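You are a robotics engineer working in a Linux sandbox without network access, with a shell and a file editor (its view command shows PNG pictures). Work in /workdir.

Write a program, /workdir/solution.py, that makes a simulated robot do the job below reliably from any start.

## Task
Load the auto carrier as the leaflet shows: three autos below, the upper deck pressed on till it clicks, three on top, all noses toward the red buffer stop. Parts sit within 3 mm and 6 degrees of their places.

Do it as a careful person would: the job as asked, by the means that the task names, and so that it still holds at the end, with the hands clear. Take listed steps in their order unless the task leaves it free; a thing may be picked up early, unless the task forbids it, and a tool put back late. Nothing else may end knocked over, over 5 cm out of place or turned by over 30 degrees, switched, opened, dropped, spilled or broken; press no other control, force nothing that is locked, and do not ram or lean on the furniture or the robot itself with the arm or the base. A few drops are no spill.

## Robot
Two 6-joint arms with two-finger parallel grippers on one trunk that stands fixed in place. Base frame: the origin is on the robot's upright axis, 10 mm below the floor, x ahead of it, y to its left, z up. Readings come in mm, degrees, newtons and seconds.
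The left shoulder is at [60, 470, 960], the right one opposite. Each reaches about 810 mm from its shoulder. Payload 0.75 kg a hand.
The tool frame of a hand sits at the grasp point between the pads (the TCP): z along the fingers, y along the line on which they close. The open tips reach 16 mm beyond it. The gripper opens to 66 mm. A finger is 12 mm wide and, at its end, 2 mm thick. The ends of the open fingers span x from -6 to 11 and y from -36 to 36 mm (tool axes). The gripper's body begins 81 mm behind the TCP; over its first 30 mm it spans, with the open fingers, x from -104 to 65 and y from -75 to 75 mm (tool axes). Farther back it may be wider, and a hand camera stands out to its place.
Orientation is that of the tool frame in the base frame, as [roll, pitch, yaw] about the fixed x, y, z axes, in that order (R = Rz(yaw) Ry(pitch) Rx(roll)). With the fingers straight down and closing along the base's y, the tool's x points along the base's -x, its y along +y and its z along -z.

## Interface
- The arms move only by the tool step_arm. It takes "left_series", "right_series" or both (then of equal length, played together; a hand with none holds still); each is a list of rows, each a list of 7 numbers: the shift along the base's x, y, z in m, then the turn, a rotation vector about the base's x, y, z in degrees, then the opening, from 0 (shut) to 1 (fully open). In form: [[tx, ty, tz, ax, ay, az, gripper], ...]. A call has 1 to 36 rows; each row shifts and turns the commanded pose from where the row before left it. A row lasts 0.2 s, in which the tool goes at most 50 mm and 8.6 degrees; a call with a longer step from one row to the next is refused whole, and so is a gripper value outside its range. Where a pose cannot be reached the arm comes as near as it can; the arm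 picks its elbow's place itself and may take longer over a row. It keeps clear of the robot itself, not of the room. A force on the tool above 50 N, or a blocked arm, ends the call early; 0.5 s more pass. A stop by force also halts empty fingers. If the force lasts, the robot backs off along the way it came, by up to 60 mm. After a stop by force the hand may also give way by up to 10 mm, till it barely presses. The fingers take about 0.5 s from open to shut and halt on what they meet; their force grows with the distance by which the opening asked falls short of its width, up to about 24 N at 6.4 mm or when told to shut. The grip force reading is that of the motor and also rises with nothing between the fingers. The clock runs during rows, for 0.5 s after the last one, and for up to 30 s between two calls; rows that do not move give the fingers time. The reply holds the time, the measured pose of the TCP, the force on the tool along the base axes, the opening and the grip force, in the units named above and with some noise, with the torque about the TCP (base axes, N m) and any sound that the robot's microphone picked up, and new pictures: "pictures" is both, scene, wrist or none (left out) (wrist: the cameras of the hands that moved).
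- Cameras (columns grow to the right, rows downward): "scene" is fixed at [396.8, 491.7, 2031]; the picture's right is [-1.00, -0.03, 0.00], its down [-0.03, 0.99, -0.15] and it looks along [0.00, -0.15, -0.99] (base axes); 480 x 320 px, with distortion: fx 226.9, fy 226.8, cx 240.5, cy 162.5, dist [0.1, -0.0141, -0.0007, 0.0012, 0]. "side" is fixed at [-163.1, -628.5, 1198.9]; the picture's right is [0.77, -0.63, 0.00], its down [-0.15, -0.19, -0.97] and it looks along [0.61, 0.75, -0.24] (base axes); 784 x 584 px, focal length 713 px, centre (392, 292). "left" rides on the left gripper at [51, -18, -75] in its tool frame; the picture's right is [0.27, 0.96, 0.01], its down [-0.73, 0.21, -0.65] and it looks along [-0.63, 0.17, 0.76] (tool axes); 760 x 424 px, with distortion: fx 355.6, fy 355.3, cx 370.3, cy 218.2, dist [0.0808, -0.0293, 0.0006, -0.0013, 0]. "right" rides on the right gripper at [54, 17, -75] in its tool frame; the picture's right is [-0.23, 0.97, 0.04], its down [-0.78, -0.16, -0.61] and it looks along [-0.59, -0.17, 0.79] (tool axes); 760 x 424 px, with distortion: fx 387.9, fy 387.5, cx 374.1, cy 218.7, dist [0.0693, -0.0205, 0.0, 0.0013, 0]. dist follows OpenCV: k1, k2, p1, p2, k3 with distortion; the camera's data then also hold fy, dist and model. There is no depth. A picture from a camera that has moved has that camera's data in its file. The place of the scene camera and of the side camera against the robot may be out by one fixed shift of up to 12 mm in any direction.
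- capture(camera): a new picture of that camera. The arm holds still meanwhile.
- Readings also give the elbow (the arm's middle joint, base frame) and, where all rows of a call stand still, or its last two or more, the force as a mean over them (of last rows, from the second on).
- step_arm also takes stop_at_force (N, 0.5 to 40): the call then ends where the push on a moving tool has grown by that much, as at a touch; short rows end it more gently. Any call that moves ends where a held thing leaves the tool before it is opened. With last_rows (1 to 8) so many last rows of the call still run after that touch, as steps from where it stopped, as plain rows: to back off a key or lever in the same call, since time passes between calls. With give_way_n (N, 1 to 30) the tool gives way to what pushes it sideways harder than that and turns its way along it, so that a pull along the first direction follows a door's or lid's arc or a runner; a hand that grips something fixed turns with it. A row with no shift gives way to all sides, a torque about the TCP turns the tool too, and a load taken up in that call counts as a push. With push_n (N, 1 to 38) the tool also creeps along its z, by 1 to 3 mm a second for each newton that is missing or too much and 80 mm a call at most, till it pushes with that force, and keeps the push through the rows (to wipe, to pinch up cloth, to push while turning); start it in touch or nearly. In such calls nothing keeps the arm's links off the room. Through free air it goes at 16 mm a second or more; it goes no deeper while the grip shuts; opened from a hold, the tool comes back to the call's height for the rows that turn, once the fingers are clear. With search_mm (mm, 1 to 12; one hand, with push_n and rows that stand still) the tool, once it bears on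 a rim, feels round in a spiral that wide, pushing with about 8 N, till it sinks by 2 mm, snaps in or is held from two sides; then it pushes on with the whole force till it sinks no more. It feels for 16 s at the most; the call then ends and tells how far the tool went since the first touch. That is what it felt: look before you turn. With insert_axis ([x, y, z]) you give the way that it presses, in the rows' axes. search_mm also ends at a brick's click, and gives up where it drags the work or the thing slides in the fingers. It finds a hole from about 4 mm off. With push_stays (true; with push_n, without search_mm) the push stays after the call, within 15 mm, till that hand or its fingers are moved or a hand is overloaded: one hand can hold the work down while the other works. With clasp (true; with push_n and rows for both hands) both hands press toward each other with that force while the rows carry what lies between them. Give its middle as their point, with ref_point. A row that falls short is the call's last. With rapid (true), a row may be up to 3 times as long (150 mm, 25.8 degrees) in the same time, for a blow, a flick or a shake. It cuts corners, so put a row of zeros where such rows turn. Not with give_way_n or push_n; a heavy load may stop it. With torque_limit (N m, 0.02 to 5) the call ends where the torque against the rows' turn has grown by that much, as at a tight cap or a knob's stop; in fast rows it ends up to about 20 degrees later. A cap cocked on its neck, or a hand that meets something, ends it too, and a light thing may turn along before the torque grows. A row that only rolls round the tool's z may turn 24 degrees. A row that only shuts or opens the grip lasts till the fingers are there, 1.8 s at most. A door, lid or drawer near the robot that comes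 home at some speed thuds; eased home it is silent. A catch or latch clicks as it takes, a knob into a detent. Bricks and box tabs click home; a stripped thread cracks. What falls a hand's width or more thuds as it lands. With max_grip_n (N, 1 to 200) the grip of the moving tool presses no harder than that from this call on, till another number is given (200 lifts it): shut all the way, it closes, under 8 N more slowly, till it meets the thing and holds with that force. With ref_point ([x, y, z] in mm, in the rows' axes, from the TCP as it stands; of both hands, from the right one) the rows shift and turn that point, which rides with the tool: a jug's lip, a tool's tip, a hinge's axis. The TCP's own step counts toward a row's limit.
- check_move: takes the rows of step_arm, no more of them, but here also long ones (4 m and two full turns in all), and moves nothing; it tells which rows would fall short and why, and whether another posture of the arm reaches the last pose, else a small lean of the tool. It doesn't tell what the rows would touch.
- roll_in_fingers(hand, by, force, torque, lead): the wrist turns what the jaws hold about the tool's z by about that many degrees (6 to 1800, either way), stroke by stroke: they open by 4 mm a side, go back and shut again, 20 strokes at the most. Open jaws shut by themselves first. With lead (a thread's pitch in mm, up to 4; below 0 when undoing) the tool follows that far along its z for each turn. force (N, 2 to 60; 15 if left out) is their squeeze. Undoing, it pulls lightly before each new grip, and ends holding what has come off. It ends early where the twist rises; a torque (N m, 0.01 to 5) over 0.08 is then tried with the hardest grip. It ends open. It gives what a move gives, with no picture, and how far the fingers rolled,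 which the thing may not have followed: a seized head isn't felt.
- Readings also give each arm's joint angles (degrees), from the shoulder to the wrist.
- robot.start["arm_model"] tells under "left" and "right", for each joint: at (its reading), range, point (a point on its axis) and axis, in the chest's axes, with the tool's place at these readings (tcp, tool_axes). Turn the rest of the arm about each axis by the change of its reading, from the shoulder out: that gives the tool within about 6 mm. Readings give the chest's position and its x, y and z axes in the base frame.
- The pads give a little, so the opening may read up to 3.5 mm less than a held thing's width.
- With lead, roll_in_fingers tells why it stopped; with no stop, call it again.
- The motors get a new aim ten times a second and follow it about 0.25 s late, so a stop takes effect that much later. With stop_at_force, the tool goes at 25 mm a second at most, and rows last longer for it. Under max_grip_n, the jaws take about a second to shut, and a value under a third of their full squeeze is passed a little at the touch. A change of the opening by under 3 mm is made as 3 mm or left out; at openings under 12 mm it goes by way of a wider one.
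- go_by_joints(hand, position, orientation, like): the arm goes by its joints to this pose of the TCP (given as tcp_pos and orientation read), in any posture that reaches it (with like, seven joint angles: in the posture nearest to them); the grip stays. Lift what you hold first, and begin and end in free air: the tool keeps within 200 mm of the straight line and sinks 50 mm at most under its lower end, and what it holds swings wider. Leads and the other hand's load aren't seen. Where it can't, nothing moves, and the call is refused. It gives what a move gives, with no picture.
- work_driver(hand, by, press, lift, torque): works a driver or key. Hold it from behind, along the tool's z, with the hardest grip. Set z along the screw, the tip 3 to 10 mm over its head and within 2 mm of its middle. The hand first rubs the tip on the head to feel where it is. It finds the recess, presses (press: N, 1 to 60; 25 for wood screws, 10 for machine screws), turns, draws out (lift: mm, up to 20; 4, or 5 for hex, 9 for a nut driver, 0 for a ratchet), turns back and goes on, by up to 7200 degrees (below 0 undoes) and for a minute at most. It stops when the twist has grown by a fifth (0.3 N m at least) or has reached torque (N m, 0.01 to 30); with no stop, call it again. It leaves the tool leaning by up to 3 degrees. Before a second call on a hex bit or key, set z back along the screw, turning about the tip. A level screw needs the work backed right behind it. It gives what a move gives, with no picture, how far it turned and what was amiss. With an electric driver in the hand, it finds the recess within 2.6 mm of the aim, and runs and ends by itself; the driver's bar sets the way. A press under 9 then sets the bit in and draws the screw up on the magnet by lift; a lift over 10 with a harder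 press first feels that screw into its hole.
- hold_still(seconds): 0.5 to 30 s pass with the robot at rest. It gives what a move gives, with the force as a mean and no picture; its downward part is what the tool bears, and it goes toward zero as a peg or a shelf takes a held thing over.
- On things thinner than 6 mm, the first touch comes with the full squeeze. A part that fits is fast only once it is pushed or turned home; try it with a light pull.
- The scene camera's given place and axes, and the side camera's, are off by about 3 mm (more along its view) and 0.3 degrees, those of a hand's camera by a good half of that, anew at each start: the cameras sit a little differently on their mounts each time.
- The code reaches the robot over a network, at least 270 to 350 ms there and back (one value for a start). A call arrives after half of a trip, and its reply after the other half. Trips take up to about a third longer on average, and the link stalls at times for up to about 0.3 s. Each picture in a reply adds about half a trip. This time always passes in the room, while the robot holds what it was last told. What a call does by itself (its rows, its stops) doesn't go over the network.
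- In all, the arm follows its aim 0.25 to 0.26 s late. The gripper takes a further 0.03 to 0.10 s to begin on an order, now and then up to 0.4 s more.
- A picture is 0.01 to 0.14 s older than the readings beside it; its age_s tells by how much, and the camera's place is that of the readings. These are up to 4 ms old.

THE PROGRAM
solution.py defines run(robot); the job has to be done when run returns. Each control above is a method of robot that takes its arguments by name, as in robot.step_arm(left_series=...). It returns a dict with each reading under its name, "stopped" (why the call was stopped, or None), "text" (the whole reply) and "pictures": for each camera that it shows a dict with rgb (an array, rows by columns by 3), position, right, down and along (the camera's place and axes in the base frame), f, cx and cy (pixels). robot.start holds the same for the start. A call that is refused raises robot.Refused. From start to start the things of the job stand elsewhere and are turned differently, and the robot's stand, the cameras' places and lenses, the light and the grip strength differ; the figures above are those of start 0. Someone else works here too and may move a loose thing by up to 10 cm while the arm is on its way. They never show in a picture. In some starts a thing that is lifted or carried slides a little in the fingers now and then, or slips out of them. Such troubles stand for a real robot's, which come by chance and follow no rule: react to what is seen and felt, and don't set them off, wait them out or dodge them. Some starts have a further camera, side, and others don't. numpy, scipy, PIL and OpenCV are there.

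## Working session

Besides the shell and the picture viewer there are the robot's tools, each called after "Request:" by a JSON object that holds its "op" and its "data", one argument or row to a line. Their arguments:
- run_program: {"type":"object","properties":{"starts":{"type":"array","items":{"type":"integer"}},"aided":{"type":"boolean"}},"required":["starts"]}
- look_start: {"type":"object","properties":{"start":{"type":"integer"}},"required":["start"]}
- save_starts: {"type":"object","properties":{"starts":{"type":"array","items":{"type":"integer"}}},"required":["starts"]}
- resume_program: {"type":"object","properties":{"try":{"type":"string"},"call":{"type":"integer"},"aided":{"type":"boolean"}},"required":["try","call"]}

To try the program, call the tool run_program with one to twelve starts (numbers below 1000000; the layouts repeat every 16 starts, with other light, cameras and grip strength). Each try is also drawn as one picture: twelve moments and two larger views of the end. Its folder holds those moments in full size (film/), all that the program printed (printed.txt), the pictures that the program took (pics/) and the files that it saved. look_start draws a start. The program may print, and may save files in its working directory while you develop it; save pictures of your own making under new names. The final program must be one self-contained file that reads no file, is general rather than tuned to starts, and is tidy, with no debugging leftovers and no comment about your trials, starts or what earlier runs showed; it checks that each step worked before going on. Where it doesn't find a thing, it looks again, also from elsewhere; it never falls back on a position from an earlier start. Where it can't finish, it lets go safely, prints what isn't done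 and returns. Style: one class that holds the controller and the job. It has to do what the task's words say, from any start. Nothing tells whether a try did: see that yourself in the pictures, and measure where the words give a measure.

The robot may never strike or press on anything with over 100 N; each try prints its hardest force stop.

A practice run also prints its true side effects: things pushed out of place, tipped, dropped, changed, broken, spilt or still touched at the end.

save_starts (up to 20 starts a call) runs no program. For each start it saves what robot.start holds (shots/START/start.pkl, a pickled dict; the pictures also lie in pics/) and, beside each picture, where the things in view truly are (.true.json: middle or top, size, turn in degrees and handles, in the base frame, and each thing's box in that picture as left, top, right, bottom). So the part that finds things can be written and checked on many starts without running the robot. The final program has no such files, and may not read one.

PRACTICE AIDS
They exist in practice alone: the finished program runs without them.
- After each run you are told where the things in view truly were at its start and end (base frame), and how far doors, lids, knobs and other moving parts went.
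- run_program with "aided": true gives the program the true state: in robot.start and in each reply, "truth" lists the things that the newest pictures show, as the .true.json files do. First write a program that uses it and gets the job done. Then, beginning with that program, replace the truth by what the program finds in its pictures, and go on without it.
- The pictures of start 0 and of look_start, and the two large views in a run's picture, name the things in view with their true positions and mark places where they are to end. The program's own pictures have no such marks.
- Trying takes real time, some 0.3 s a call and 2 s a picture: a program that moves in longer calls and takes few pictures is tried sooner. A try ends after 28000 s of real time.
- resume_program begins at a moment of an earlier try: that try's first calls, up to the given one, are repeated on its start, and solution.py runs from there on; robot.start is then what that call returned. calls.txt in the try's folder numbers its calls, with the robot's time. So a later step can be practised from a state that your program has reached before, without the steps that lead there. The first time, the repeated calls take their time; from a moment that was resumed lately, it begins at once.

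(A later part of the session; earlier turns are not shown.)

```bash
cd /workdir; sed -n 330,690p dev/job.py
```

```text
        if not thing.sightings:
            self.stays.append(thing)
        thing.sightings.append(sighting)
        self.adjust()
        view.pose = true_camera(view.arm, view.joints)[0]
        if sighting.misfit > 12: note("  misfit", name, sighting.misfit)  #DEV
        if sighting.misfit > 40 and len(thing.sightings) > 1 and found.shown > 0.5 * (name not in AUTOS):
            thing.sightings.pop()
            self.put(name, T)
            self.enter(view, name, found)

    def adjust(self):
        """Refine the arms' errors, the parts' size, the table's height and all poses from all sightings."""
        size = 14 + 6 * len(self.stays)
        for sweep in range(8):
            H, g = np.zeros((size, size)), np.zeros(size)

            def add(index, J, residual, trust=1.0):
                H[np.ix_(index, index)] += trust * J.T @ J
                g[index] -= trust * J.T @ residual

            add([12, 13], np.diag([1 / 0.06, 1 / 20]), [(self.scale - 1) / 0.06, (self.table - 800) / 20])
            for k, arm in enumerate(self.arms):
                at_work = forward(arm, np.array([35, 35, 70, 0, 75, 0]))[1][:3] / 8
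                J = np.vstack([np.eye(6) / 3, at_work])
                add(6 * k + np.arange(6), J, J @ arm.offsets)
            for k, stay in enumerate(self.stays):
                own = 14 + 6 * k + np.arange(6)
                add(own, np.diag(1 / stay.doubt), gap(stay.anchor, stay.pose) / stay.doubt)
                if stay.level:
                    slant = np.degrees([-stay.pose[1, 2], stay.pose[0, 2]]) / 0.7
                    add(own[3:5], np.eye(2) / 0.7, slant, 1 / (1 + slant @ slant / 4))
                if stay.grounded:
                    above = (stay.pose[2, 3] - self.rest_height(stay.name)) / 2
                    add([own[2], 13], np.array([[0.5, -0.5]]), [above], 1 / (1 + above ** 2 / 4))
                for seen in stay.sightings:
                    camera, tool, J = true_camera(seen.arm, seen.joints)
                    T = camera @ scaled(seen.pose, self.scale)
                    ray = T[:3, 3] - camera[:3, 3]
                    weight = seen.weight @ axes(T).T
                    J = np.c_[lever(T[:3, 3] - tool[:3, 3]) @ J, np.r_[ray / self.scale, 0, 0, 0], -np.eye(6)]
                    residual = weight @ gap(stay.pose, T)
                    seen.misfit = residual @ residual if sweep else seen.misfit
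                    add(np.r_[6 * (seen.arm is self.right) + np.arange(6), 12, own], weight @ J, residual,
                        1 / (1 + seen.misfit / 12))
            step = np.linalg.solve(H, g)
            self.left.offsets += step[:6]
            self.right.offsets += step[6:12]
            self.scale += step[12]
            self.table += step[13]
            for stay, change in zip(self.stays, step[14:].reshape(-1, 6)):
                stay.pose = moved(stay.pose, change)
            if sweep and np.abs(step).max() < 0.1:
                break
        self.sd = np.sqrt(np.diag(inv(H)))  #DEV

    def spots(self, *names):
        """Points all over these parts."""
        return np.vstack([apply(self.things[name].pose, self.bulk(name).spots) for name in names])

    def vantage(self, arm, points, choices):
        """A picture of these points from the best of some (cost, pose) choices, where the hand hides few of them."""
        self.park(arm.other)
        lens, eye, hand = arm.lens, inv(arm.true_mount), bulk("hand", OPEN)
        clear = lens.clear & (1 - outline(lens, fingers(arm.width if arm.held else OPEN), eye))
        if arm.held:
            clear &= 1 - outline(lens, self.bulk(arm.held), eye @ arm.hold)
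        clear = cv2.erode(clear, np.ones((21, 21)), borderValue=0)
        rated = []
        for cost, T in choices:
            within = raised(arm, T, 0)
            hidden = 1 - sample(clear, project(lens, apply(eye @ inv(within), points))[None]).mean()
            rated.append((cost + 15 * hidden + norm(gap(T, within)) / 60, within))
        for _, goal in sorted(rated, key=lambda choice: choice[0]):
            if posture(arm, goal, roomy=True) is not None and self.room(hand, goal, arm.held) > 22:
                self.open_wide(arm)
                self.travel(arm, goal)
                return self.snap(arm)
        raise RuntimeError(f"the {arm.hand} camera cannot be brought over {points.mean(0).round()}")

    def look(self, arm, points, away, taken):
        """A picture of these points from this far away, from a side unlike those of the pictures taken."""
        here, eye, choices = self.tool(arm), arm.mount[:3, 3], []
        aims = [(19, -2.5 * eye[1], 0), (12, -4.5 * eye[1], 0)] if arm.held else [(9, 0, 0), (20, 0, 0)]
        for yaw, lean, roll, ray in product(range(0, 360, 15), (5, 25), (0, -15, 15), TIP + aims - eye):
            T = turn(z=yaw) @ turn(x=roll) @ hand_pose((0, 0, 0), 0, lean)
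            T = shift(*points.mean(0) - apply(T, eye + away * ray / norm(ray))) @ T
            alike = sum(np.exp(-(norm(gap(view.pose, T @ arm.mount)[3:]) / 60) ** 2) for view in taken)
            choices.append((norm(gap(here, T)[3:]) / 150 + 3 * alike + abs(roll) / 30, T))
        taken.append(self.vantage(arm, points, choices))
        return taken[-1]

    def open_wide(self, arm):
        """Lift the fingers clear of the parts, and have them open on their next move."""
        T = self.tool(arm)
        if arm.held:
            return
        if arm.opening < OPEN and self.room(bulk("hand", OPEN), T, None) < 10:
            self.drive(arm, raised(arm, T, tips(T)[2] + 30), pace=35)
        arm.opening = OPEN

    def locate(self, name):
        """A part's pose. If it is not known, look for it where it was, and then all over the table."""
        views, last = [], self.last_seen[name]
        for x, y in [last[:2, 3]] * 3 + [(440, -250), (440, 0), (440, 250)]:
            if name not in self.things:
                self.last_seen[name] = shift(x, y, last[2, 3]) @ scaled(last, 0)
                arm = self.left if y > 40 or self.left.held else self.right
                area = [apply(self.last_seen[name], self.bulk(name).spots[::8]), around((x, y, last[2, 3]), 70)]
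                self.sight(self.look(arm, np.vstack(area), 270 if name in AUTOS else 340, views), name, 220)
        if name not in self.things:
            self.last_seen[name] = last
            raise RuntimeError(f"the {title(name)} is not to be seen")
        return self.things[name].pose

    # --------------------------------------------------------- surveying

    def read_leaflet(self):
        """The autos in the leaflet's order: below and then on top, each from the rear to the buffer stop."""
        arm, costs = self.left, np.zeros((6, 6))
        orders = np.array(list(permutations(range(6))))
        self.drive(arm, raised(arm, self.tool(arm), 1100), pace=35)
        for goal in LEAFLET_VIEWS:
            self.drive(arm, goal, pace=35, swing=360)
            view = self.snap(arm)
            H = find_page(view)
            if H is None:
                continue
            self.page = Record(joints=view.joints, pose=page_pose(view, H)[0])
            for bay, cost in drawn_autos(view, H):
                costs[bay] += cost
            totals = costs[range(6), orders].sum(1)
            best, second = np.argsort(totals)[:2]
            note("leaflet", orders[best], totals[best], totals[second])  #DEV
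            if totals[second] - totals[best] > 18:
                self.fence_leaflet()
                return [list(AUTOS)[k] for k in orders[best]]
        raise RuntimeError("the leaflet cannot be read")

    def fence_leaflet(self):
        """Keep the hands out of a margin around the leaflet, which stands on the table like a tent."""
        camera = true_camera(self.left, self.page.joints)[0]
        foot = apply(camera @ self.page.pose, (PAGE[0] / 2, PAGE[1], 0))
        size = np.clip((self.table - camera[2, 3]) / (foot[2] - camera[2, 3]), 0.95, 1.05)
        page = camera @ scaled(self.page.pose, size)
        ridge = apply(page, (size * PAGE[0] / 2, 0, 0))
        depth, height = size * PAGE[1] * np.sin(np.radians([PAGE_LEAN, 90 - PAGE_LEAN]))
        profile = [(-18, 15), (18, 15), (55, -height), (-depth - 25, -height)]
        tent = [(side * (size * PAGE[0] / 2 + 15), y, z) for side in (1, -1) for y, z in profile]
        self.fixtures["leaflet"] = shape([("white", tent)]), pose(ridge, (0, 0, heading(page)))

    def survey(self, arm, names, centre):
        """Find these parts, and look at them from enough sides to learn the arm's errors."""
        views = []
        for count in range(10):
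            known = [name for name in names if name in self.things]
            middle = self.spots(*known).mean(0) if known else np.append(centre, self.rest_height(names[0]))
            if known == names:
                view = self.look(arm, self.spots(*names), 290, views)
            else:
                view = self.look(arm, around(middle, 100), 350, views)
            for name in names:
                self.last_seen[name] = shift(*middle[:2], self.rest_height(name))
                self.sight(view, name, 260)
            self.fence_leaflet()
            self.upset |= count > 4
            note("survey", arm.offsets, np.median(arm.mount_errors, 0)[:3], self.scale, self.table)  #DEV
            if count >= 3 and all(name in self.things and len(self.things[name].sightings) > (len(names) == 1) + 1
                                  for name in names):
                return views
        missing = [title(name) for name in names if name not in self.things]
        if missing:
            raise RuntimeError("not to be seen: " + ", ".join(missing))
        return views

    def buffer_redness(self, views, T):
        """How red the pictures are where the buffer stop would be with the carrier at pose T."""
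        beam = np.array([(131.3, y, 1.4) for y in range(-12, 13, 2)])
        values = []
        for view in views:
            pixels = project(view, apply(self.in_view(view, T), beam))[None]
            values += list(tone(sample(view.smooth, pixels))[sample(view.clear, pixels) > 0, 0])
        note("redness", len(values), np.mean(values or [0.0]))  #DEV
        return np.mean(values + [0.65] * 3)

    def survey_table(self):
        """Find all parts, then fit them afresh in all pictures with what has been learnt of the arms."""
        views = self.survey(self.left, ["carrier"], (460, 250)) + self.survey(self.right, ["deck", *AUTOS], (450, -110))
        for view in views:
            view.pose = true_camera(view.arm, view.joints)[0]
        carrier = self.things["carrier"]
        carrier.pose = max((carrier.pose, carrier.pose @ turn(z=180)), key=lambda T: self.buffer_redness(views, T))
        self.put("carrier", carrier.pose)
        for view, name in product(views, self.things):
            wanted = name == "carrier" or view.arm is self.left
            if wanted and showing(view, BODIES[name], self.in_view(view, self.things[name].pose)) > 0.6:
                self.sight(view, name)
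        self.stays = [stay for stay in self.stays if stay is not carrier]
        self.adjust()
        self.fence_leaflet()
        self.ground = ConvexHull(self.spots(*self.things)[:, :2]).equations
        self.fixtures["clutter"] = CLUTTER, facing(self.things["deck"].pose, turn(z=90))

    # ---------------------------------------------------------- planning

    def side(self, name):
        """The side on which a part lies, or lay when it was taken up."""
        return next((arm.job.side for arm in self.arms if arm.held == name), side_of(self.things[name].pose))

    def grips(self, name, side=0, offsets=None, leans=range(-25, 36, 5)):
        """Ways to hold a part, as jobs that lead nowhere yet. A grip is the tool's pose in the part's frame.

        After repeated setbacks the costs are shuffled, so that other ways get their turn.
        """
        kind, pitch, lifts = ("auto", 8, (0, 3)) if name in AUTOS else (name, 18, (0,))
        if (kind, abs(side)) not in GRASPS:
            return []
        y, z, width, edge = GRASPS[kind, abs(side)]
        middle = scaled(pose((0, y * np.sign(side), z), (-side, 0, 0)), self.scale)
        if side:
            offsets, leans, lifts = [0], range(-20, 21, 5), (0,)
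        jobs, chance = [], np.random.default_rng(self.setbacks)
        for flip, lean, offset, margin, lift in product(
                (180, 0), leans, offsets or pitch * np.arange(-2, 3), (13, 7), lifts):
            cost = ((lean - 10) / 20) ** 2 + (offset / pitch) ** 2 * (not offsets)
            cost += 3 * (chance.random() * self.setbacks > 1)
            jobs.append(Record(cost=cost + 0.3 * (flip == 0) + 2 * (margin < 10) + 2 * lift, side=side, lift=lift,
                               grip=middle @ hand_pose((offset, 0, 0), flip, lean), edge=edge * np.sign(side),
                               width=width * self.scale, opening=round(width * self.scale) + margin, poses=[]))
        return jobs

    def rolled(self, name, job, T, roll):
        """The part's pose and the grip on it, if the hand is rolled about the part's length at pose T.

        Where the part is taken, the hand alone is rolled, and its fingers keep clear of the ground.
        Later the part rolls with it.
        """
        if job.poses:
            return shift(z=abs(np.radians(roll)) * job.width / 2) @ T @ turn(x=roll), job.grip
        up = turn(x=job.side)[2, :3]
        pivot = shift(*tips(job.grip) + (4 if name in AUTOS else 7) * up)
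        grip = pivot @ turn(x=roll) @ inv(pivot) @ job.grip
        for up in (up, T[2, :3]):
            ground = self.scale * (BODIES[name].spots @ up).min()
            lowest = (apply(grip, bulk("hand", job.opening).spots) @ up).min()
            grip = shift(*up * max(ground + 2 + job.lift - lowest, 0)) @ grip
        return T, grip

    def stance(self, arm, name, job, T, limit):
        """A job continued to the part's pose T with the best roll about its length, or None."""
        rolls = np.array([0] if job.side and job.poses else [0, 2, -2, 4, -4, 8, -8, 12, -12, 16, -16, 20, -20])
        wrist = apply(job.grip, (0, 0, -WRIST))
        wrists = apply(T, Rotation.from_euler("x", rolls[:, None], degrees=True).apply(wrist))
        reach = norm(wrists + (0, 0, 30) - arm.points[1])
        costs = job.cost + (rolls / (3 if job.poses or job.side else 5)) ** 2 + (np.maximum(reach - 520, 0) / 45) ** 2
        hand, best = bulk("hand", job.opening), None
        for cost, roll in sorted(zip(costs[reach < REACH - 4], rolls[reach < REACH - 4])):
            if cost >= limit:
                break
            U, grip = self.rolled(name, job, T, roll)
            if posture(arm, U @ grip, roomy=True) is None or arm.other.held and self.apart(arm, hand, U @ grip) < 20:
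                continue
            cost += max(3 - self.room(hand, U @ grip, name), 0) ** 2
            if cost < limit:
                limit, best = cost, amended(job, cost=cost, grip=grip, poses=job.poses + [U])
                best.roll = getattr(job, "roll", ()) + (int(roll),)  #DEV
        return best

    def plan(self, arm, name, jobs, poses, limit=60, span=0):
        """These jobs, each continued to one of these poses: the best one, and then those within a span of it."""
        plans = []
        for job, T in product(sorted(jobs, key=lambda job: job.cost), poses):
            if job.cost < limit and (job := self.stance(arm, name, job, T, limit)):
                plans.append(job)
                limit = min(limit, job.cost + span)
        return sorted((job for job in plans if job.cost <= limit), key=lambda job: job.cost)

    def takes(self, arm, name, grips=None):
        """The ways in which an arm can take a part where it is, or the one in which it holds it."""
        source = self.things[name].pose
        if arm.held:
            return [amended(arm.job, cost=0, grip=inv(arm.hold), poses=[source])]
        return self.plan(arm, name, grips or self.grips(name, self.side(name)), [source], span=8)

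    def free_spots(self, arm, name):
        """Poses for a part on the ground between the arms, each with its cost: the even and central ones first."""
        middle = np.array([400, -10, self.table + 3])
        view = self.look(arm, around(middle, 90), 330, [])
        for other in self.things.keys() & AUTOS.keys() - self.loaded.keys() - {arm.held}:
            self.sight(view, other, 130 * (other == name))
        grid, pixels = plan_view(view, middle, 200, 2)
        tones = cv2.GaussianBlur(tone(sample(view.smooth, pixels)) * STRESS, (0, 0), 1.5)
        rough = norm(cv2.morphologyEx(tones, cv2.MORPH_GRADIENT, np.ones((3, 3))))
        rough[sample(view.clear, pixels) == 0] = 0.3
        rough[self.outside(grid) > 20] = 9
        self.rough = rough  #DEV
        spots = []
        for yaw in range(0, 180, 30):
            footprint = np.zeros((41, 41), np.uint8)
            cv2.fillConvexPoly(footprint, np.int32(cv2.boxPoints(((20, 20), (34, 22), yaw)).round()), 1)
            costs = 25 * cv2.dilate(rough, footprint)[::6, ::6] + (norm(grid[::6, ::6] - middle) / 150) ** 2
            spots += [(cost, *place[:2], yaw) for cost, place in zip(costs.flat, grid[::6, ::6].reshape(-1, 3))]
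        spots, chosen = np.array(sorted(spots)), []
        while len(spots) and spots[0, 0] < 30 and len(chosen) < 160:
            cost, x, y, yaw = spots[0]
            spot = pose((x, y, middle[2]), (0, 0, yaw))
            free = self.room(self.bulk(name), spot, name) > 16
            chosen += [(cost, spot), (cost, spot @ turn(z=180))] * bool(free)
            spots = spots[norm(spots[:, 1:] - spots[0, 1:]) > 28 * free]
        return chosen

    def plan_relay(self, arm, name, target):
        """How an arm can put a part on a spot where it rights itself, or from which the left arm can load it."""
        spots = self.free_spots(arm, name)
        takes, gives = self.takes(arm, name), self.plan(self.left, name, self.grips(name), [target], span=5)
        best, limit = [], 80
        for count, (cost, spot) in enumerate(spots):
            if not (takes and gives) or cost > limit or best and count > 30:
                break
            if takes[0].side:
                spot = spot @ scaled(lying(BODIES[name], takes[0].edge), self.scale)
            elif onward := self.plan(self.left, name, gives, [spot], gives[0].cost + 4):
                cost += 2 * onward[0].cost
            else:
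                continue
            for job in self.plan(arm, name, takes, [spot], limit - cost):
                best, limit = [job], job.cost + cost
                note("  relay", count, spot[:2, 3], heading(spot), cost, job.cost)  #DEV
        return best

    def plan_handover(self):
        """How the right arm can take the deck by one end and hold it out to the left one."""
        source = self.things["deck"].pose
        end = -np.sign(source[1, 0])
        grips = [job for job in self.grips("deck", 0, [70 * end], range(-35, 36, 5)) if -end * job.grip[0, 2] > 0.3]
        takes = self.takes(self.right, "deck", grips)
        for height in (45, 60, 80):
            spots = [pose((x, y, self.table + height), (0, 0, -90 * end)) for x in (400, 440) for y in (0, 30)]
            spots = [spot for spot in spots if self.room(self.bulk("deck"), spot, "deck") > 18]
            if jobs := self.plan(self.right, "deck", takes, spots):
                return jobs
        return []

    # ---------------------------------------------------------- handling

    def pick(self, arm, name, job):
        """Take hold of a part as planned, looking at it again on the way down.

        If the fingers meet the ground early, the part lies that much higher than it looked.
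        """
        note("pick", arm.hand, name, job.cost, "side", job.side, "roll", job.roll, tips(job.grip), "lean", np.degrees(np.arcsin(job.grip[2, 0])), job.opening)  #DEV

        def above(T, height):
            return shift(z=height) @ T @ job.grip

        def look_again(T, radius, slack):
            if self.sight(self.snap(arm), name, radius) is None:
                self.forget(name)
            elif np.abs(gap(T, self.things[name].pose)).max() < slack:
                return self.things[name].pose
            raise RuntimeError(f"the {title(name)} is not where it was")
```

```bash
cd /workdir; sed -n 690,983p dev/job.py
```

```text
            raise RuntimeError(f"the {title(name)} is not where it was")

        self.park(arm.other)
        self.open_wide(arm)
        self.travel(arm, above(job.poses[0], 45))
        T = look_again(job.poses[0], 150, 20)
        arm.opening = job.opening
        self.drive(arm, above(T, 22))
        T = look_again(T, 70, 8)
        self.drive(arm, above(T, 6))
        if not self.settle(arm, above(T, 0), GRIP_TOLERANCE):
            T = shift(z=np.clip(gap(above(T, -2), self.tool(arm))[2], 0, 7)) @ T
            if not self.settle(arm, above(T, 0), GRIP_TOLERANCE):
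                raise RuntimeError(f"something keeps the fingers from the {title(name)}")
        arm.hold = inv(self.tool(arm)) @ T
        arm.hold[1, 3] -= apply(arm.hold, tips(job.grip))[1]
        self.set_opening(arm, 0)
        note("gripped", arm.width, job.width, tips(inv(arm.hold)))  #DEV
        if not -6 < arm.width - job.width < 1 + 3 * bool(job.side):
            self.set_opening(arm, min(max(arm.width + 8, job.opening), OPEN))
            raise RuntimeError(f"the fingers missed the {title(name)}")
        arm.held, arm.job = name, job
        self.loaded.pop(name, None)
        if arm.other.held:
            self.relax(arm.other)
            self.let_go(arm.other)
            self.park(arm.other)

    def check_hold(self, view):
        """Measure how the part sits in the fingers. That it has slid is believed only of a much better fit."""
        arm = view.arm
        T = true_camera(arm, view.joints)[1] @ arm.hold
        doubt, trust = ((3, 1, 0.4, 0.6, 0.6, 2), 1.5) if arm.held in AUTOS else ((3, 1, 2, 3, 5, 2), 1.1)
        fits = [self.match(view, arm.held, T, doubt, view.clear, 3)]
        fits[0].merit *= trust
        if fits[0].score * trust < 0.4:
            fits += [self.match(view, arm.held, T @ pose((x, 0, z), (0, pitch, 0)), (5, 1, 3, 3, 8, 2), view.clear, 5)
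                     for x, z, pitch in product((-8, 0, 8), (0, -3), (-12, 0, 12))]
        found = max(fits, key=lambda found: found.merit)
        view.fits.append((arm.held, found.pose))  #DEV
        change = inv(T) @ self.in_base(view, found.pose)
        note("  hold", len(fits), "%.2f %.2f %d" % (found.share, found.paint, found.count), twist(change))  #DEV
        if found.score > 0.2:
            arm.hold = arm.hold @ change
            self.put(arm.held, T @ change)

    def let_go(self, arm):
        """Release the held part where it is, and draw the fingers clear of it."""
        arm.held = None
        self.set_opening(arm, arm.job.width + 9)
        T = self.tool(arm)
        way = (0, 0, 1) - T[2, 1] * T[:3, 1]
        self.drive(arm, raised(arm, shift(*32 * way / max(way[2], 0.3)) @ T, 0), pace=10)

    def lower(self, arm):
        """Lower the held part till it is felt to rest, and release it."""
        top = self.tool(arm)
        height = apply(top @ arm.hold, self.scale * BODIES[arm.held].spots)[:, 2].min() - self.table
        for depth in np.arange(height + 3, 6, -6)[::-1]:
            self.drive(arm, shift(z=-depth) @ top, pace=4, free=False)
            if gap(top, self.tool(arm))[2] > 2.2 - depth:
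                break
        self.relax(arm)
        self.let_go(arm)

    def set_down(self, arm, spot):
        """Put the held part on the table or the board."""
        name = arm.held
        self.travel(arm, shift(z=29) @ spot @ inv(arm.hold))
        self.check_hold(self.snap(arm))
        self.drive(arm, shift(z=10) @ spot @ inv(arm.hold))
        self.lower(arm)
        if arm.job.side:
            self.forget(name)

    def hold_out(self, arm, spot):
        """Bring the held part to a pose in the air."""
        self.travel(arm, spot @ inv(arm.hold))
        self.check_hold(self.snap(arm))
        self.drive(arm, spot @ inv(arm.hold))

    def follow(self, view, name):
        """A part's pose by a picture that may show too little of it for a fit. Its paints must then be in place."""
        T = self.sight(view, name)
        if T is None:
            T = self.things[name].pose
            if agreement(view, BODIES[name], self.in_view(view, T), self.unhidden(view, name, T)) < 0.34:
                self.forget(name)
                raise RuntimeError(f"the {name} is not where it was")
        return T

    def inspect(self, name, taken):
        """A close picture of a part that has been touched, in which it is found again."""
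        view = self.look(self.left, self.spots(name), 165 if name in AUTOS else 220, taken)
        if self.sight(view, name, 130) is None:
            self.forget(name)
            raise RuntimeError(f"the {title(name)} is not where it was put")
        return view

    def place(self, arm, base, hover):
        """Release the held part at a pose just above its seat, which is given in the frame of its base."""
        name = arm.held
        sink = 1.8 if name in AUTOS else 0.5

        def above(B, height):
            return shift(z=height) @ B @ hover @ inv(arm.hold)

        def miss(B):
            ends = np.array([(side * (17 if name in AUTOS else 108) * self.scale, 0, 0) for side in (1, -1)])
            off = apply(inv(B @ hover) @ self.tool(arm) @ arm.hold, ends) - ends
            note("  miss", off.ravel())  #DEV
            return np.abs(off[:, :2]).max(0)

        B = self.things[base].pose
        if name in AUTOS:
            self.travel(arm, raised(arm, above(B, 27), 0))
            view = self.snap(arm)
        else:
            asides = [(z / 50 + abs(y) / 80, above(B, z) @ shift(x, y))
                      for x, y, z in product((0, -30), (-90, -65, 65, 90), (37, 60, 90))]
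            view = self.vantage(arm, self.spots(base), [aside for aside in asides if akin(arm, aside[1], above(B, 0))])
        self.check_hold(view)
        B = self.follow(view, base)
        self.drive(arm, above(B, 25), above(B, 10))
        for attempt in range(8):
            if not self.settle(arm, above(B, 4.5 - sink), (1, 0.6, 1.5, 1, 1, 0.6)):
                raise RuntimeError(f"something keeps the {title(name)} from its seat")
            view = self.snap(arm)
            self.check_hold(view)
            B = self.follow(view, base) if name in AUTOS else B
            tolerance = np.multiply((1.6 if name in AUTOS else 1.2, 1), 1 + attempt / 8)
            if np.all(miss(B) < tolerance) or attempt == 7:
                self.drive(arm, above(B, -sink), pace=4, free=False)
                if np.all(miss(B) < tolerance) or self.clicked and name == "deck":
                    break
        self.let_go(arm)
        self.put(base, self.things[base].pose, NUDGED)

    def press_deck(self):
        """Push on the middle of the deck with shut fingers, harder and harder, till it clicks."""
        arm, deck = self.left, self.things["deck"].pose
        ways = [Record(cost=(lean / 3) ** 2, grip=hand_pose((0, 0, DECK_FLOOR * self.scale), flip, lean),
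                       side=0, lift=0, opening=0, poses=[]) for flip in (0, 180) for lean in range(-15, 16, 5)]
        for way in self.plan(arm, "deck", ways, [deck])[:1]:
            self.travel(arm, raised(arm, shift(z=45) @ deck @ way.grip, 0))
            touch = self.follow(self.snap(arm), "deck") @ way.grip
            arm.opening = 0
            self.drive(arm, shift(z=20) @ touch, pace=8)
            if not self.settle(arm, shift(z=7) @ touch, (3, 2, 3, 3, 3, 3)):
                raise RuntimeError("something keeps the fingers from the deck")
            for force in (8, 16, 23, 30, 35, 38):
                self.send(arm, [np.zeros(6)] * 10, push_n=force)
                note("push", force, gap(touch, self.tool(arm)))  #DEV
                if self.clicked:
                    break
            arm.command = arm.command @ shift(z=7 + force)
            doubt_play(arm)
            self.drive(arm, shift(z=30) @ touch, pace=8)

    # ------------------------------------------------------------- steps

    def stray(self, name, base, seat):
        """By how many tolerances a part is off its seat; at least two while it has not been seen there."""
        thing, target = self.things[name], self.things[base].pose @ seat
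        if name in (self.left.held, self.right.held):
            return np.inf
        if name in AUTOS:
            body, tolerance = shift(z=6), (2.3, 1.8, 7, 6.5, 5.5, 4)
        else:
            body, tolerance, target = shift(z=DECK_FLOOR), (4.5, 4, 8, 5, 2.5, 2), facing(target, thing.pose)
        T, target = thing.pose @ body, target @ body
        off = twist(inv(target) @ (slid(T, thing.sightings[-1].eye, target[2, 3]) if thing.sightings else T))
        off[2] = T[2, 3] - target[2, 3]
        if norm(off[:3]) < 30 and thing.sightings: note("seated?", name, off)  #DEV
        return max(np.abs(off / tolerance).max(), 0 if thing.sightings else 2)

    def seated(self, name, base, seat):
        """Whether a part is in its seat. While that is in doubt, pictures from other sides decide."""
        views = []
        while 1 < (stray := self.stray(name, base, seat)) < 4 and len(views) < 3:
            view = self.inspect(name, views)
            if name in AUTOS:
                self.follow(view, base)
        return stray <= 1

    def advance(self, name, base, seat):
        """Take a part one stage nearer to its seat. The left arm loads; the right one brings things to it."""
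        left, right = self.arms
        B = self.things[base].pose
        target = B @ seat @ shift(z=HOVER)
        takes = {arm.hand: self.takes(arm, name) for arm in self.arms}
        helper = min(self.arms, key=lambda arm: (not arm.held, takes[arm.hand][0].cost if takes[arm.hand] else np.inf))
        relayed = name in AUTOS or self.side(name)
        direct, detour = [], []
        if not self.side(name) and right.held not in AUTOS:
            direct = self.plan(left, name, takes["left"], [target] if name in AUTOS else [target, target @ turn(z=180)])
        if not direct or direct[0].cost > 6 and not (left.held or right.held):
            if not relayed:
                helper, detour = right, [] if left.held else self.plan_handover()
            elif not direct or helper is right:
                detour = self.plan_relay(helper, name, target)
        if not direct + detour:
            raise RuntimeError(f"there is no way to take the {title(name)}")
        arm, job = (helper, detour[0]) if detour else (left, direct[0])
        if not arm.held:
            self.pick(arm, name, job)
        if not detour:
            self.place(arm, base, inv(B) @ job.poses[1])
        elif relayed:
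            self.set_down(arm, job.poses[1])
        else:
            self.hold_out(arm, job.poses[1])

    def persist(self, step, tries, failure):
        """Repeat a step till it reports that its aim is reached, whatever setbacks come between."""
        for _ in range(tries):
            keep(self)  #DEV
            try:
                if step():
                    self.setbacks = 0
                    return
            except (RuntimeError, ValueError) as setback:
                note("SETBACK", setback if isinstance(setback, RuntimeError) else traceback.format_exc())  #DEV
                print(f"Setback: {setback}.")
                self.upset = True
                self.setbacks += 1
        raise TimeoutError(failure)

    def load(self, name, base, seat):
        """Bring a part into its seat, from wherever it is."""
        def step():
            self.locate(base)
            self.locate(name)
            return name == "deck" and self.clicked or self.seated(name, base, seat) or self.advance(name, base, seat)

        self.persist(step, 14, f"the {title(name)} could not be put in its place")
        self.loaded[name] = base, seat

    def load_level(self, names, base, floor):
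        """Load three autos, and see that all three are still in their bays."""
        for _ in range(6):
            for name, bay in zip(names, BAYS):
                self.load(name, base, scaled(shift(bay, 0, floor), self.scale))
            if all(self.things[name].sightings for name in names):
                return
        raise TimeoutError(f"the autos do not stay in their bays on the {base}")

    def fit_deck(self):
        """Set the deck into its sockets and press it home. From then on the carrier goes where the deck goes."""
        def step():
            self.load("deck", "carrier", np.eye(4))
            del self.loaded["deck"]
            self.press_deck()
            self.put("deck", self.things["deck"].pose, NUDGED if self.clicked else (5,) * 6)
            self.inspect("deck", [])
            if not self.clicked:
                self.advance("deck", "carrier", np.eye(4))
            return self.clicked

        self.clicked = False
        self.persist(step, 5, "the deck does not click into place")
        self.loaded["carrier"] = "deck", np.eye(4)
        self.put("deck", facing(self.things["deck"].pose, self.things["carrier"].pose), (2, 2, 2, 1, 1, 1))

    def work(self):
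        steps = ["the autos below", "the upper deck", "the autos on top"]
        try:
            order = self.read_leaflet()
            self.survey_table()
            self.load_level(order[:3], "carrier", 0)
            steps.pop(0)
            self.fit_deck()
            steps.pop(0)
            self.load_level(order[3:], "deck", DECK_FLOOR)
            print("The carrier is loaded.")
        except (RuntimeError, ValueError, TimeoutError, self.robot.Refused) as failure:
            note(traceback.format_exc())  #DEV
            print(f"Stopped, as {failure}. Not done: {', '.join(steps)}.")
        for arm in self.arms:
            self.withdraw(arm)

    def withdraw(self, arm):
        """Put down whatever the hand still holds, and take it clear."""
        try:
            if arm.held:
                self.lower(arm)
            self.open_wide(arm)
            self.park(arm)
        except (RuntimeError, self.robot.Refused) as failure:
            print(f"The {arm.hand} hand is not parked, as {failure}.")


def run(robot):
    AutoLoader(robot).work()
```

```bash
cd /workdir; cat dev/models.py; sed -n 1,275p dev/vision.py
```

```text
from vision import *
# ---- BEGIN
# ------------------------------------------- the parts, at nominal size

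AUTOS = {"red": "coupe", "white": "coupe", "teal": "wagon", "orange": "wagon",
         "yellow": "pickup", "blue": "van"}
BAYS = (-72, 0, 72)
DECK_FLOOR = 22.5


def title(name):
    return f"{name} {AUTOS[name]}" if name in AUTOS else name


def bay_solids(z):
    """The chocks and rails of three bays on a floor at this height."""
    solids = []
    for x in BAYS:
        for side in (1, -1):
            chock = [(19.4, 0), (21.4, 2.3), (23.9, 2.3), (23.9, 0)]
            rail = [(11.4, 0), (12.8, 3.8), (13.0, 0)]
            solids += [("chock", across(*[(x + side * a, 11.4, z + h) for a, h in chock])),
                       ("chock", [(x + end * 21.6, side * y, z + h) for end in (1, -1) for y, h in rail])]
    return solids


def carrier_solids():
    """The carrier on its plinth: origin in the middle of its floor, x toward the buffer stop."""
    solids = [("plinth", slab(0, 0, 150, 34.8, -32.0, -19.1)), ("floor", slab(0, 0, 117.1, 17.0, -1, 0)),
              ("oxide", slab(0, 0, 118.1, 18.3, -2.7, -0.7)), ("buffer", slab(131.3, 0, 1.7, 14.0, -6.8, 1.4))]
    for side in (1, -1):
        strut = [(131.0, 2.6), (133.0, 2.6), (145.5, -13.2), (133.0, -13.2)]
        solids.append(("buffer", [(x, side * y, z) for y in (7.4, 10.1) for x, z in strut]))
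        solids += [("oxide", slab(end * 108, side * 14.4, 3.4, 3.4, 0, 4.2)) for end in (1, -1)]
    return solids + bay_solids(0)


def deck_solids():
    """The upper deck: origin under its middle, level with its feet."""
    solids = [("floor", slab(0, 0, 113.9, 15.5, DECK_FLOOR - 1, DECK_FLOOR))]
    for side in (1, -1):
        solids.append(("sill", slab(0, side * 16.3, 113.9, 0.8, 16.9, 26.0)))
        solids += [("sill", slab(x, side * 14.4, 1.4, 1.4, 0.0, 20)) for x in (-108, -36, 36, 108)]
    return solids + bay_solids(DECK_FLOOR)


def auto_solids(paint):
    """An auto: origin on the ground between its wheels, x toward its nose."""
    kind = AUTOS[paint]
    back, roof_back, roof_front, front = {
        "coupe": (-24.6, -9.6, 3.9, 9.0), "wagon": (-26.7, -24.6, 5.8, 11.0),
        "pickup": (-4.6, -4.1, 6.9, 11.0), "van": (-27.2, -25.8, 6.2, 11.0)}[kind]
    flank, belt, roof = 10.7, 9.7, 8.7
    low, waist, top = 3.1, 11.3, 16.1

    def section(x, height):
        return (x, flank, low), (x, flank, 8.0), (x, belt, height)

    def window(corners, inward):
        return "glass", [np.add(c, np.multiply(inward, k / 10)) for c in corners for k in (-1, 1)]

    nose = [(27.8, 8.2, 4.0), (27.8, 8.2, 10.6), *section(25.6, 10.8), *section(11, waist)]
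    solids = [(paint, across((back, belt, waist), (roof_back, roof, top),
                             (roof_front, roof, top), (front, belt, waist))),
              window(across((front, belt - 1, waist), (roof_front, roof - 1, top)), (-1, 0, -1))]
    if kind != "van":
        solids.append(window(across((back, belt - 1, waist), (roof_back, roof - 1, top)), (1, 0, -1)))
    if kind == "wagon":
        solids.append(("white", slab(-9.4, 0, 15.2, 8.9, top - 1 / 4, top + 1 / 4)))
    if kind == "pickup":
        solids += [(paint, across(*nose, *section(back, waist))), ("load bed", slab(-15.5, 0, 11, 9.2, 4, 7.4)),
                   (paint, slab(-27.1, 0, 0.7, 9.6, low, 11.0))]
        solids += [(paint, slab(-15.5, side * 9.9, 11, 0.7, low, 11.0)) for side in (1, -1)]
    else:
        solids.append((paint, across(*nose, *section(-26.8, waist), (-28.0, 9.0, low), (-28.0, 9.0, 10.0))))
    foot, head = (-2.0, -2.0) if kind == "van" else (back + 1.5, roof_back + 1.0)
    pane = [(foot, belt, waist), (head, roof, top), (roof_front - 1, roof, top), (front - 1, belt, waist)]
    rim = np.radians(np.arange(15, 360, 30))
    for side in (1, -1):
        solids.append(window([(x, side * y, z) for x, y, z in pane], (0, -side, 0)))
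        for axle in (17, -17):
            for colour, radius, out in (("tyre", 4.1, 1), ("white", 2.8, 2)):
                solids.append((colour, [(axle + radius * np.cos(a), side * y, 4.3 + radius * np.sin(a))
                                        for a in rim for y in (7 + out, flank + out / 10)]))
    return solids


BODIES = {"carrier": shape(carrier_solids()), "deck": shape(deck_solids()),
          **{name: shape(auto_solids(name)) for name in AUTOS}}
from geom import *
# ---- BEGIN
# ---------------------------------------------------------------- shapes

PAINT = {
    "red": (140, 30, 22), "orange": (180, 90, 22), "yellow": (180, 142, 26),
    "teal": (32, 98, 90), "blue": (32, 54, 115), "white": (180, 172, 156),
    "glass": (26, 29, 30), "tyre": (20, 18, 16), "load bed": (98, 66, 36),
    "chock": (145, 112, 28), "floor": (84, 75, 64), "sill": (140, 133, 123),
    "oxide": (72, 28, 20), "buffer": (110, 21, 16), "plinth": (50, 30, 20),
}


def slab(x, y, half_length, half_width, bottom, top):
    """The corners of an upright box."""
    return [(x + a * half_length, y + b * half_width, z) for a in (1, -1) for b in (1, -1) for z in (bottom, top)]


def across(*points):
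    """These corners together with their mirror images on the other flank."""
    return [(x, side * y, z) for x, y, z in points for side in (1, -1)]


def shape(solids):
    """A body made of convex solids, each given as (paint, corners)."""
    planes, first, spots, ways = [], [], [], []
    for _, corners in solids:
        hull = ConvexHull(corners)
        first.append(len(planes))
        planes.extend(np.unique(hull.equations.round(5), axis=0))
        for i, k in np.ndindex(hull.neighbors.shape):
            j = hull.neighbors[i, k]
            if i < j and hull.equations[i, :3] @ hull.equations[j, :3] < 0.999:
                a, b = hull.points[np.delete(hull.simplices[i], k)]
                length = norm(b - a)
                count = int(min(length / 1.4, 4 * np.sqrt(length)))
                spots += [a + (b - a) * (n + 0.5) / count for n in range(count)]
                ways += [(b - a) / length] * count
    return Record(solids=[np.array(c, float) for _, c in solids],
                  paints=np.array([list(PAINT).index(p) for p, _ in solids]),
                  planes=np.array(planes), first=np.array(first),
                  spots=np.array(spots), ways=np.array(ways))


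def lying(body, side):
    """A body's pose, rolled over by the angle side, in a level frame on the ground under its middle."""
    _, y, z = apply(turn(x=side), body.spots).T
    return shift(0, -(y.min() + y.max()) / 2, -z.min() if side else 0) @ turn(x=side)


def cast(body, eye, rays):
    """For each ray from the eye: where it meets the body (in ray lengths) and on which paint."""
    room = -(body.planes[:, :3] @ eye + body.planes[:, 3]).astype(np.float32)
    slope = body.planes[:, :3].astype(np.float32) @ rays.T.astype(np.float32)
    reach = room[:, None] / (slope + 1e-12)
    depth, paint = np.full(len(rays), np.inf), np.full(len(rays), -1)
    for a, b, colour in zip(body.first, [*body.first[1:], None], body.paints):
        enter = np.where(slope[a:b] < 0, reach[a:b], -np.inf).max(0)
        leave = np.where(slope[a:b] < 0, np.inf, reach[a:b]).min(0)
        hit = (enter < leave) & (enter < depth) & (enter > 0)
        depth[hit], paint[hit] = enter[hit], colour
    return depth, paint


# -------------------------------------------------------------- pictures

def tone(rgb):
    """Colours as two hue axes and a damped brightness, so that shade changes them little."""
    rgb = np.asarray(rgb, np.float32)
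    light = norm(rgb)[..., None] + 25
    hues = np.float32([[1.3, -1.3, 0], [0.55, 0.55, -1.1]])
    return np.concatenate([np.log(rgb + light / 5 + 8) @ hues.T, 0.33 * np.log(light)], -1)


TONES = tone(list(PAINT.values()))
STRESS = np.float32([1, 1, 1.7])


def likeness(tones, paint):
    """How much these tones look like a paint, from 0 to 1. Strong and dark hues vary the most."""
    aim = TONES[paint]
    spread = 0.13 + 0.2 * norm(aim[:2]) + max(1.6 - aim[2], 0)
    return np.exp(-0.5 * np.square((tones - aim) / np.float32([spread, spread, 0.14])).sum(-1))


def develop(picture):
    """A picture freed of lens distortion, with its lens matrix."""
    K = np.array([[picture["f"], 0, picture["cx"] - 0.5],
                  [0, picture.get("fy", picture["f"]), picture["cy"] - 0.5], [0, 0, 1]])
    rgb = np.asarray(picture["rgb"], np.float32)
    size = rgb.shape[1::-1]
    lens = np.array(picture.get("dist", np.zeros(5)), float)
    u, v = cv2.initUndistortRectifyMap(K, lens, None, K, size, cv2.CV_32F)
    rgb = cv2.remap(rgb, u, v, cv2.INTER_LINEAR, borderMode=cv2.BORDER_REPLICATE)
    clear = (u > 1) & (v > 1) & (u < size[0] - 2) & (v < size[1] - 2)
    return Record(rgb=rgb, smooth=cv2.GaussianBlur(rgb, (3, 3), 0.7), K=K, clear=clear.astype(np.uint8))


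def project(view, points):
    """Pixels of points that are given in the camera's frame."""
    p = points @ view.K.T
    return p[..., :2] / np.maximum(p[..., 2:], 1.0)


def sample(image, pixels):
    """The image's values at these pixels (rows by columns by 2); zero outside it."""
    return cv2.remap(image, pixels.astype(np.float32), None, cv2.INTER_LINEAR)


def outline(view, body, T, margin=0):
    """The mask of the pixels that a body covers."""
    mask = np.zeros(view.clear.shape, np.uint8)
    for corners in body.solids:
        pixels = np.clip(project(view, apply(T, corners)), -2e4, 2e4)
        cv2.fillConvexPoly(mask, cv2.convexHull(pixels.round().astype(np.int32)), 1)
    return cv2.dilate(mask, np.ones((2 * margin + 1,) * 2, np.uint8))


def showing(view, body, T):
    """What part of a body lies in the picture and is not hidden by the fingers."""
    return sample(view.clear, project(view, apply(T, body.spots))[None]).mean()


def visible_edges(view, body, T, clear):
    """The body's edge points at which one paint meets another, or the background, in this view."""
    spots = apply(T, body.spots)
    keep = (spots[:, 2] > 10) & (sample(clear, project(view, spots)[None])[0] > 0)
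    spots, ways = body.spots[keep], body.ways[keep]
    eye = inv(T)[:3, 3]
    rays = spots - eye
    aside = np.cross(rays, ways)
    facing = norm(aside) / norm(rays)
    aside *= (0.6 / view.K[0, 0] / np.maximum(facing, 1e-6))[:, None]
    depth, paint = cast(body, eye, np.r_[rays - aside, rays + aside])
    depth, paint = depth.reshape(2, -1), paint.reshape(2, -1)
    behind = (1 - depth.min(0)) * norm(rays)
    good = (paint[0] != paint[1]) & (np.abs(behind) < 2.0) & (facing > 0.25)
    return Record(spots=spots[good], ways=ways[good], paints=paint[:, good])


def edge_matches(view, edges, T, clear, reach):
    """Across each edge point: where the picture has edges, and how well their colours suit it."""
    spots = apply(T, edges.spots)
    pixels = project(view, spots)
    along = project(view, apply(T, edges.spots + edges.ways)) - pixels
    weight = np.minimum(norm(along) / 2, 1)
    along /= norm(along)[:, None]
    normal = np.c_[-along[:, 1], along[:, 0]]
    steps = np.arange(-reach - 2, reach + 2.1, 0.5)
    lines = pixels[:, None] + steps[:, None] * normal[:, None]
    rgb = sum(sample(view.rgb, lines + k * along[:, None]) for k in (-1.2, 0, 1.2)) / 3
    seen = sample(clear, lines) > 0
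    slope = norm(rgb[:, 4:] + rgb[:, 3:-1] - rgb[:, 1:-3] - rgb[:, :-4])
    low, mid, high = slope[:, 1:-3], slope[:, 2:-2], slope[:, 3:-1]
    peak = (mid > low) & (mid >= high) & (mid > 10) & seen[:, :-8] & seen[:, 8:]
    offset = steps[4:-4] + 0.25 * (high - low) / np.maximum(2 * mid - low - high, 1e-3) * peak
    tones = tone(rgb)
    known = edges.paints >= 0
    apart = norm(tones - TONES[edges.paints][:, :, None])
    both = known.all(0)
    apart = np.where(both[:, None], apart, np.minimum(apart, 1.0) * known[:, :, None])
    contrast = np.where(both, norm(TONES[edges.paints[0]] - TONES[edges.paints[1]]), 0.25)
    side = (apart[0] - apart[1]) / contrast[:, None]
    sharp = mid / np.maximum(cv2.dilate(slope, np.ones((1, 9)))[:, 2:-2], 1)
    suit = np.clip(side[:, 8:] - side[:, :-8], 0, 1) * peak * sharp
    pull = normal @ view.K[:2, :2] / spots[:, 2:]
    pull = np.c_[pull, -(pull * spots[:, :2]).sum(1) / spots[:, 2]] @ T[:3, :3]
    jacobian = np.c_[pull, np.radians(np.cross(edges.spots, pull))]
    return Record(offset=offset, suit=suit, weight=weight, jacobian=jacobian)


def fit(view, body, guess, doubt, clear, reaches):
    """Lay a body's edges on the picture's, near a guessed pose in the camera's frame.

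    doubt gives how far off the guess may be, along and about the body's axes. The result has
    the pose, the share of the visible edges that were met, and the information on the pose.
    """
    T, prior = guess, np.diag(1 / np.square(doubt, dtype=float))
    for reach in reaches:
        edges = visible_edges(view, body, T, clear)
        if len(edges.spots) < 12:
            return Record(pose=T, share=0.0, count=0, info=np.zeros((6, 6)))
        match = edge_matches(view, edges, T, clear, reach)
        J, drift, step = match.jacobian, twist(inv(guess) @ T), np.zeros(6)
        for width in np.geomspace(reach / 2, max(reach / 6, 0.6), 8):
            miss = match.offset - (J @ step)[:, None]
            votes = match.suit ** 2 * np.exp(-0.5 * (miss / width) ** 2)
            total = votes.sum(1)
            aim = (votes * match.offset).sum(1) / (total + 1e-9)
            weight = match.weight * total / (total + 0.15) / (1 + width ** 2)
            info = J.T @ (J * weight[:, None])
            step = np.linalg.solve(info + prior, J.T @ (weight * aim) - prior @ drift)
        T = T @ pose(step[:3], step[3:])
    miss = match.offset - (J @ step)[:, None]
    met = (np.minimum(2 * match.suit, 1) * np.exp(-0.5 * miss ** 2)).max(1)
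    return Record(pose=T, share=np.average(met, weights=match.weight), count=met @ match.weight, info=info)


def rays_through(view, T, columns, rows):
    """The eye and the rays through these pixels, in the frame of a body at pose T."""
    return inv(T)[:3, 3], np.c_[columns, rows, np.ones(len(rows))] @ inv(view.K).T @ T[:3, :3]


def agreement(view, body, T, clear):
    """How well the picture has the body's paints where they belong, from 0 to 1. Its first paint counts most."""
    rows, columns = np.nonzero(outline(view, body, T) & clear)
    if len(rows) < 50:
        return 0.0
    some = np.random.default_rng(0).integers(len(rows), size=600)
    paints = cast(body, *rays_through(view, T, columns[some], rows[some]))[1]
    tones, paints = tone(view.smooth[rows[some], columns[some]])[paints >= 0], paints[paints >= 0]
    if not len(paints):
        return 0.0
    tones -= np.clip(np.median(tones - TONES[paints], 0), (-0.06, -0.12, -0.25), (0.06, 0.12, 0.1))
    kinds, counts = np.unique(paints, return_counts=True)
    likes = np.array([likeness(tones[paints == paint], paint).mean() for paint in kinds])
    counts[kinds == body.paints[0]] += len(paints) // 3
    return np.prod((likes + 0.02) ** (counts / counts.sum()))


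def plan_view(view, centre, radius, cell):
    """A square grid of points in a level plane, and their pixels."""
    steps = np.arange(-radius, radius, cell)
    grid = centre + np.stack(np.meshgrid(steps, steps, [0]), -1)[:, :, 0]
    return grid, project(view, apply(inv(view.pose), grid))


def likely_poses(view, body, centre, radius, scale, count, side):
    """The poses around a centre at which the picture's paints and edges lie most as a body's do.

    The body stands upright, or lies rolled over by the angle side.
    """
    half = np.abs(body.spots).max(0)
    cell, pitch = (1.8, 12) if half[0] < 60 else (3.0, 3)
    size = 2 * int(norm(half) / cell) + 3
    steps = (np.arange(2 * size) - size + 0.5) * cell / 2
    x, y = np.meshgrid(steps, steps)
    rest = lying(body, side)
    near = np.abs(y) < norm(half[1:])
    depth, paints = cast(body, apply(inv(rest), (0, 0, 1e4)),
                         np.c_[x[near], y[near], np.full(near.sum(), -1e4)] @ rest[:3, :3])
    top = scale * 1e4 * (1 - np.percentile(depth[paints >= 0], 30))
    grid, pixels = plan_view(view, centre + (0, 0, top), radius, scale * cell / 2)
    tones, seen = tone(sample(view.smooth, pixels)), cv2.erode(sample(view.clear, pixels), np.ones((3, 3)))
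    kinds, counts = np.unique(paints[paints >= 0], return_counts=True)
    stencils = np.zeros((*x.shape, len(kinds)), np.float32)
    stencils[near] = paints[:, None] == kinds
    likes = np.dstack([likeness(tones, paint) - 0.25 for paint in kinds])
    layers = cv2.split(halved(np.dstack([likes, grain(tones * STRESS * 14)]) * seen[..., None]))
    yaws, scores = np.arange(0, 360, pitch), []
    for yaw in yaws:
        turned = cv2.warpAffine(stencils, cv2.getRotationMatrix2D((size - 0.5,) * 2, -float(yaw), 1), x.shape)
        lines = grain(3 * turned)
        pattern = halved(np.dstack([turned / np.sqrt(counts) / np.sqrt(counts).sum(),
                                    0.4 * lines / np.square(lines).sum()]))
        scores.append(sum(cv2.filter2D(layer, -1, part, borderType=cv2.BORDER_CONSTANT)
                          for layer, part in zip(layers, cv2.split(pattern))))
    score, best, places = np.max(scores, 0), np.argmax(scores, 0), halved(grid) - (0, 0, top)
    poses, least = [], max(0.5 * score.max(), 0.05)
    while len(poses) < count and score.max() > least:
        at = np.unravel_index(score.argmax(), score.shape)
        poses.append(pose(places[at], (0, 0, yaws[best[at]])) @ scaled(rest, scale))
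        score[norm(places - places[at]) < 15] = 0
    return poses


def grain(image):
    """Where an image has edges, the cosine and sine of twice their direction."""
    x, y = np.atleast_3d(cv2.Sobel(image, -1, 1, 0) / 4, cv2.Sobel(image, -1, 0, 1) / 4)
    field = np.dstack([(x * x - y * y).sum(2), 2 * (x * y).sum(2)]) / (1 + (x * x + y * y).sum(2, keepdims=True))
    return cv2.GaussianBlur(field, (0, 0), 0.8)


def halved(image):
    return cv2.resize(image, None, fx=0.5, fy=0.5, interpolation=cv2.INTER_AREA)
```

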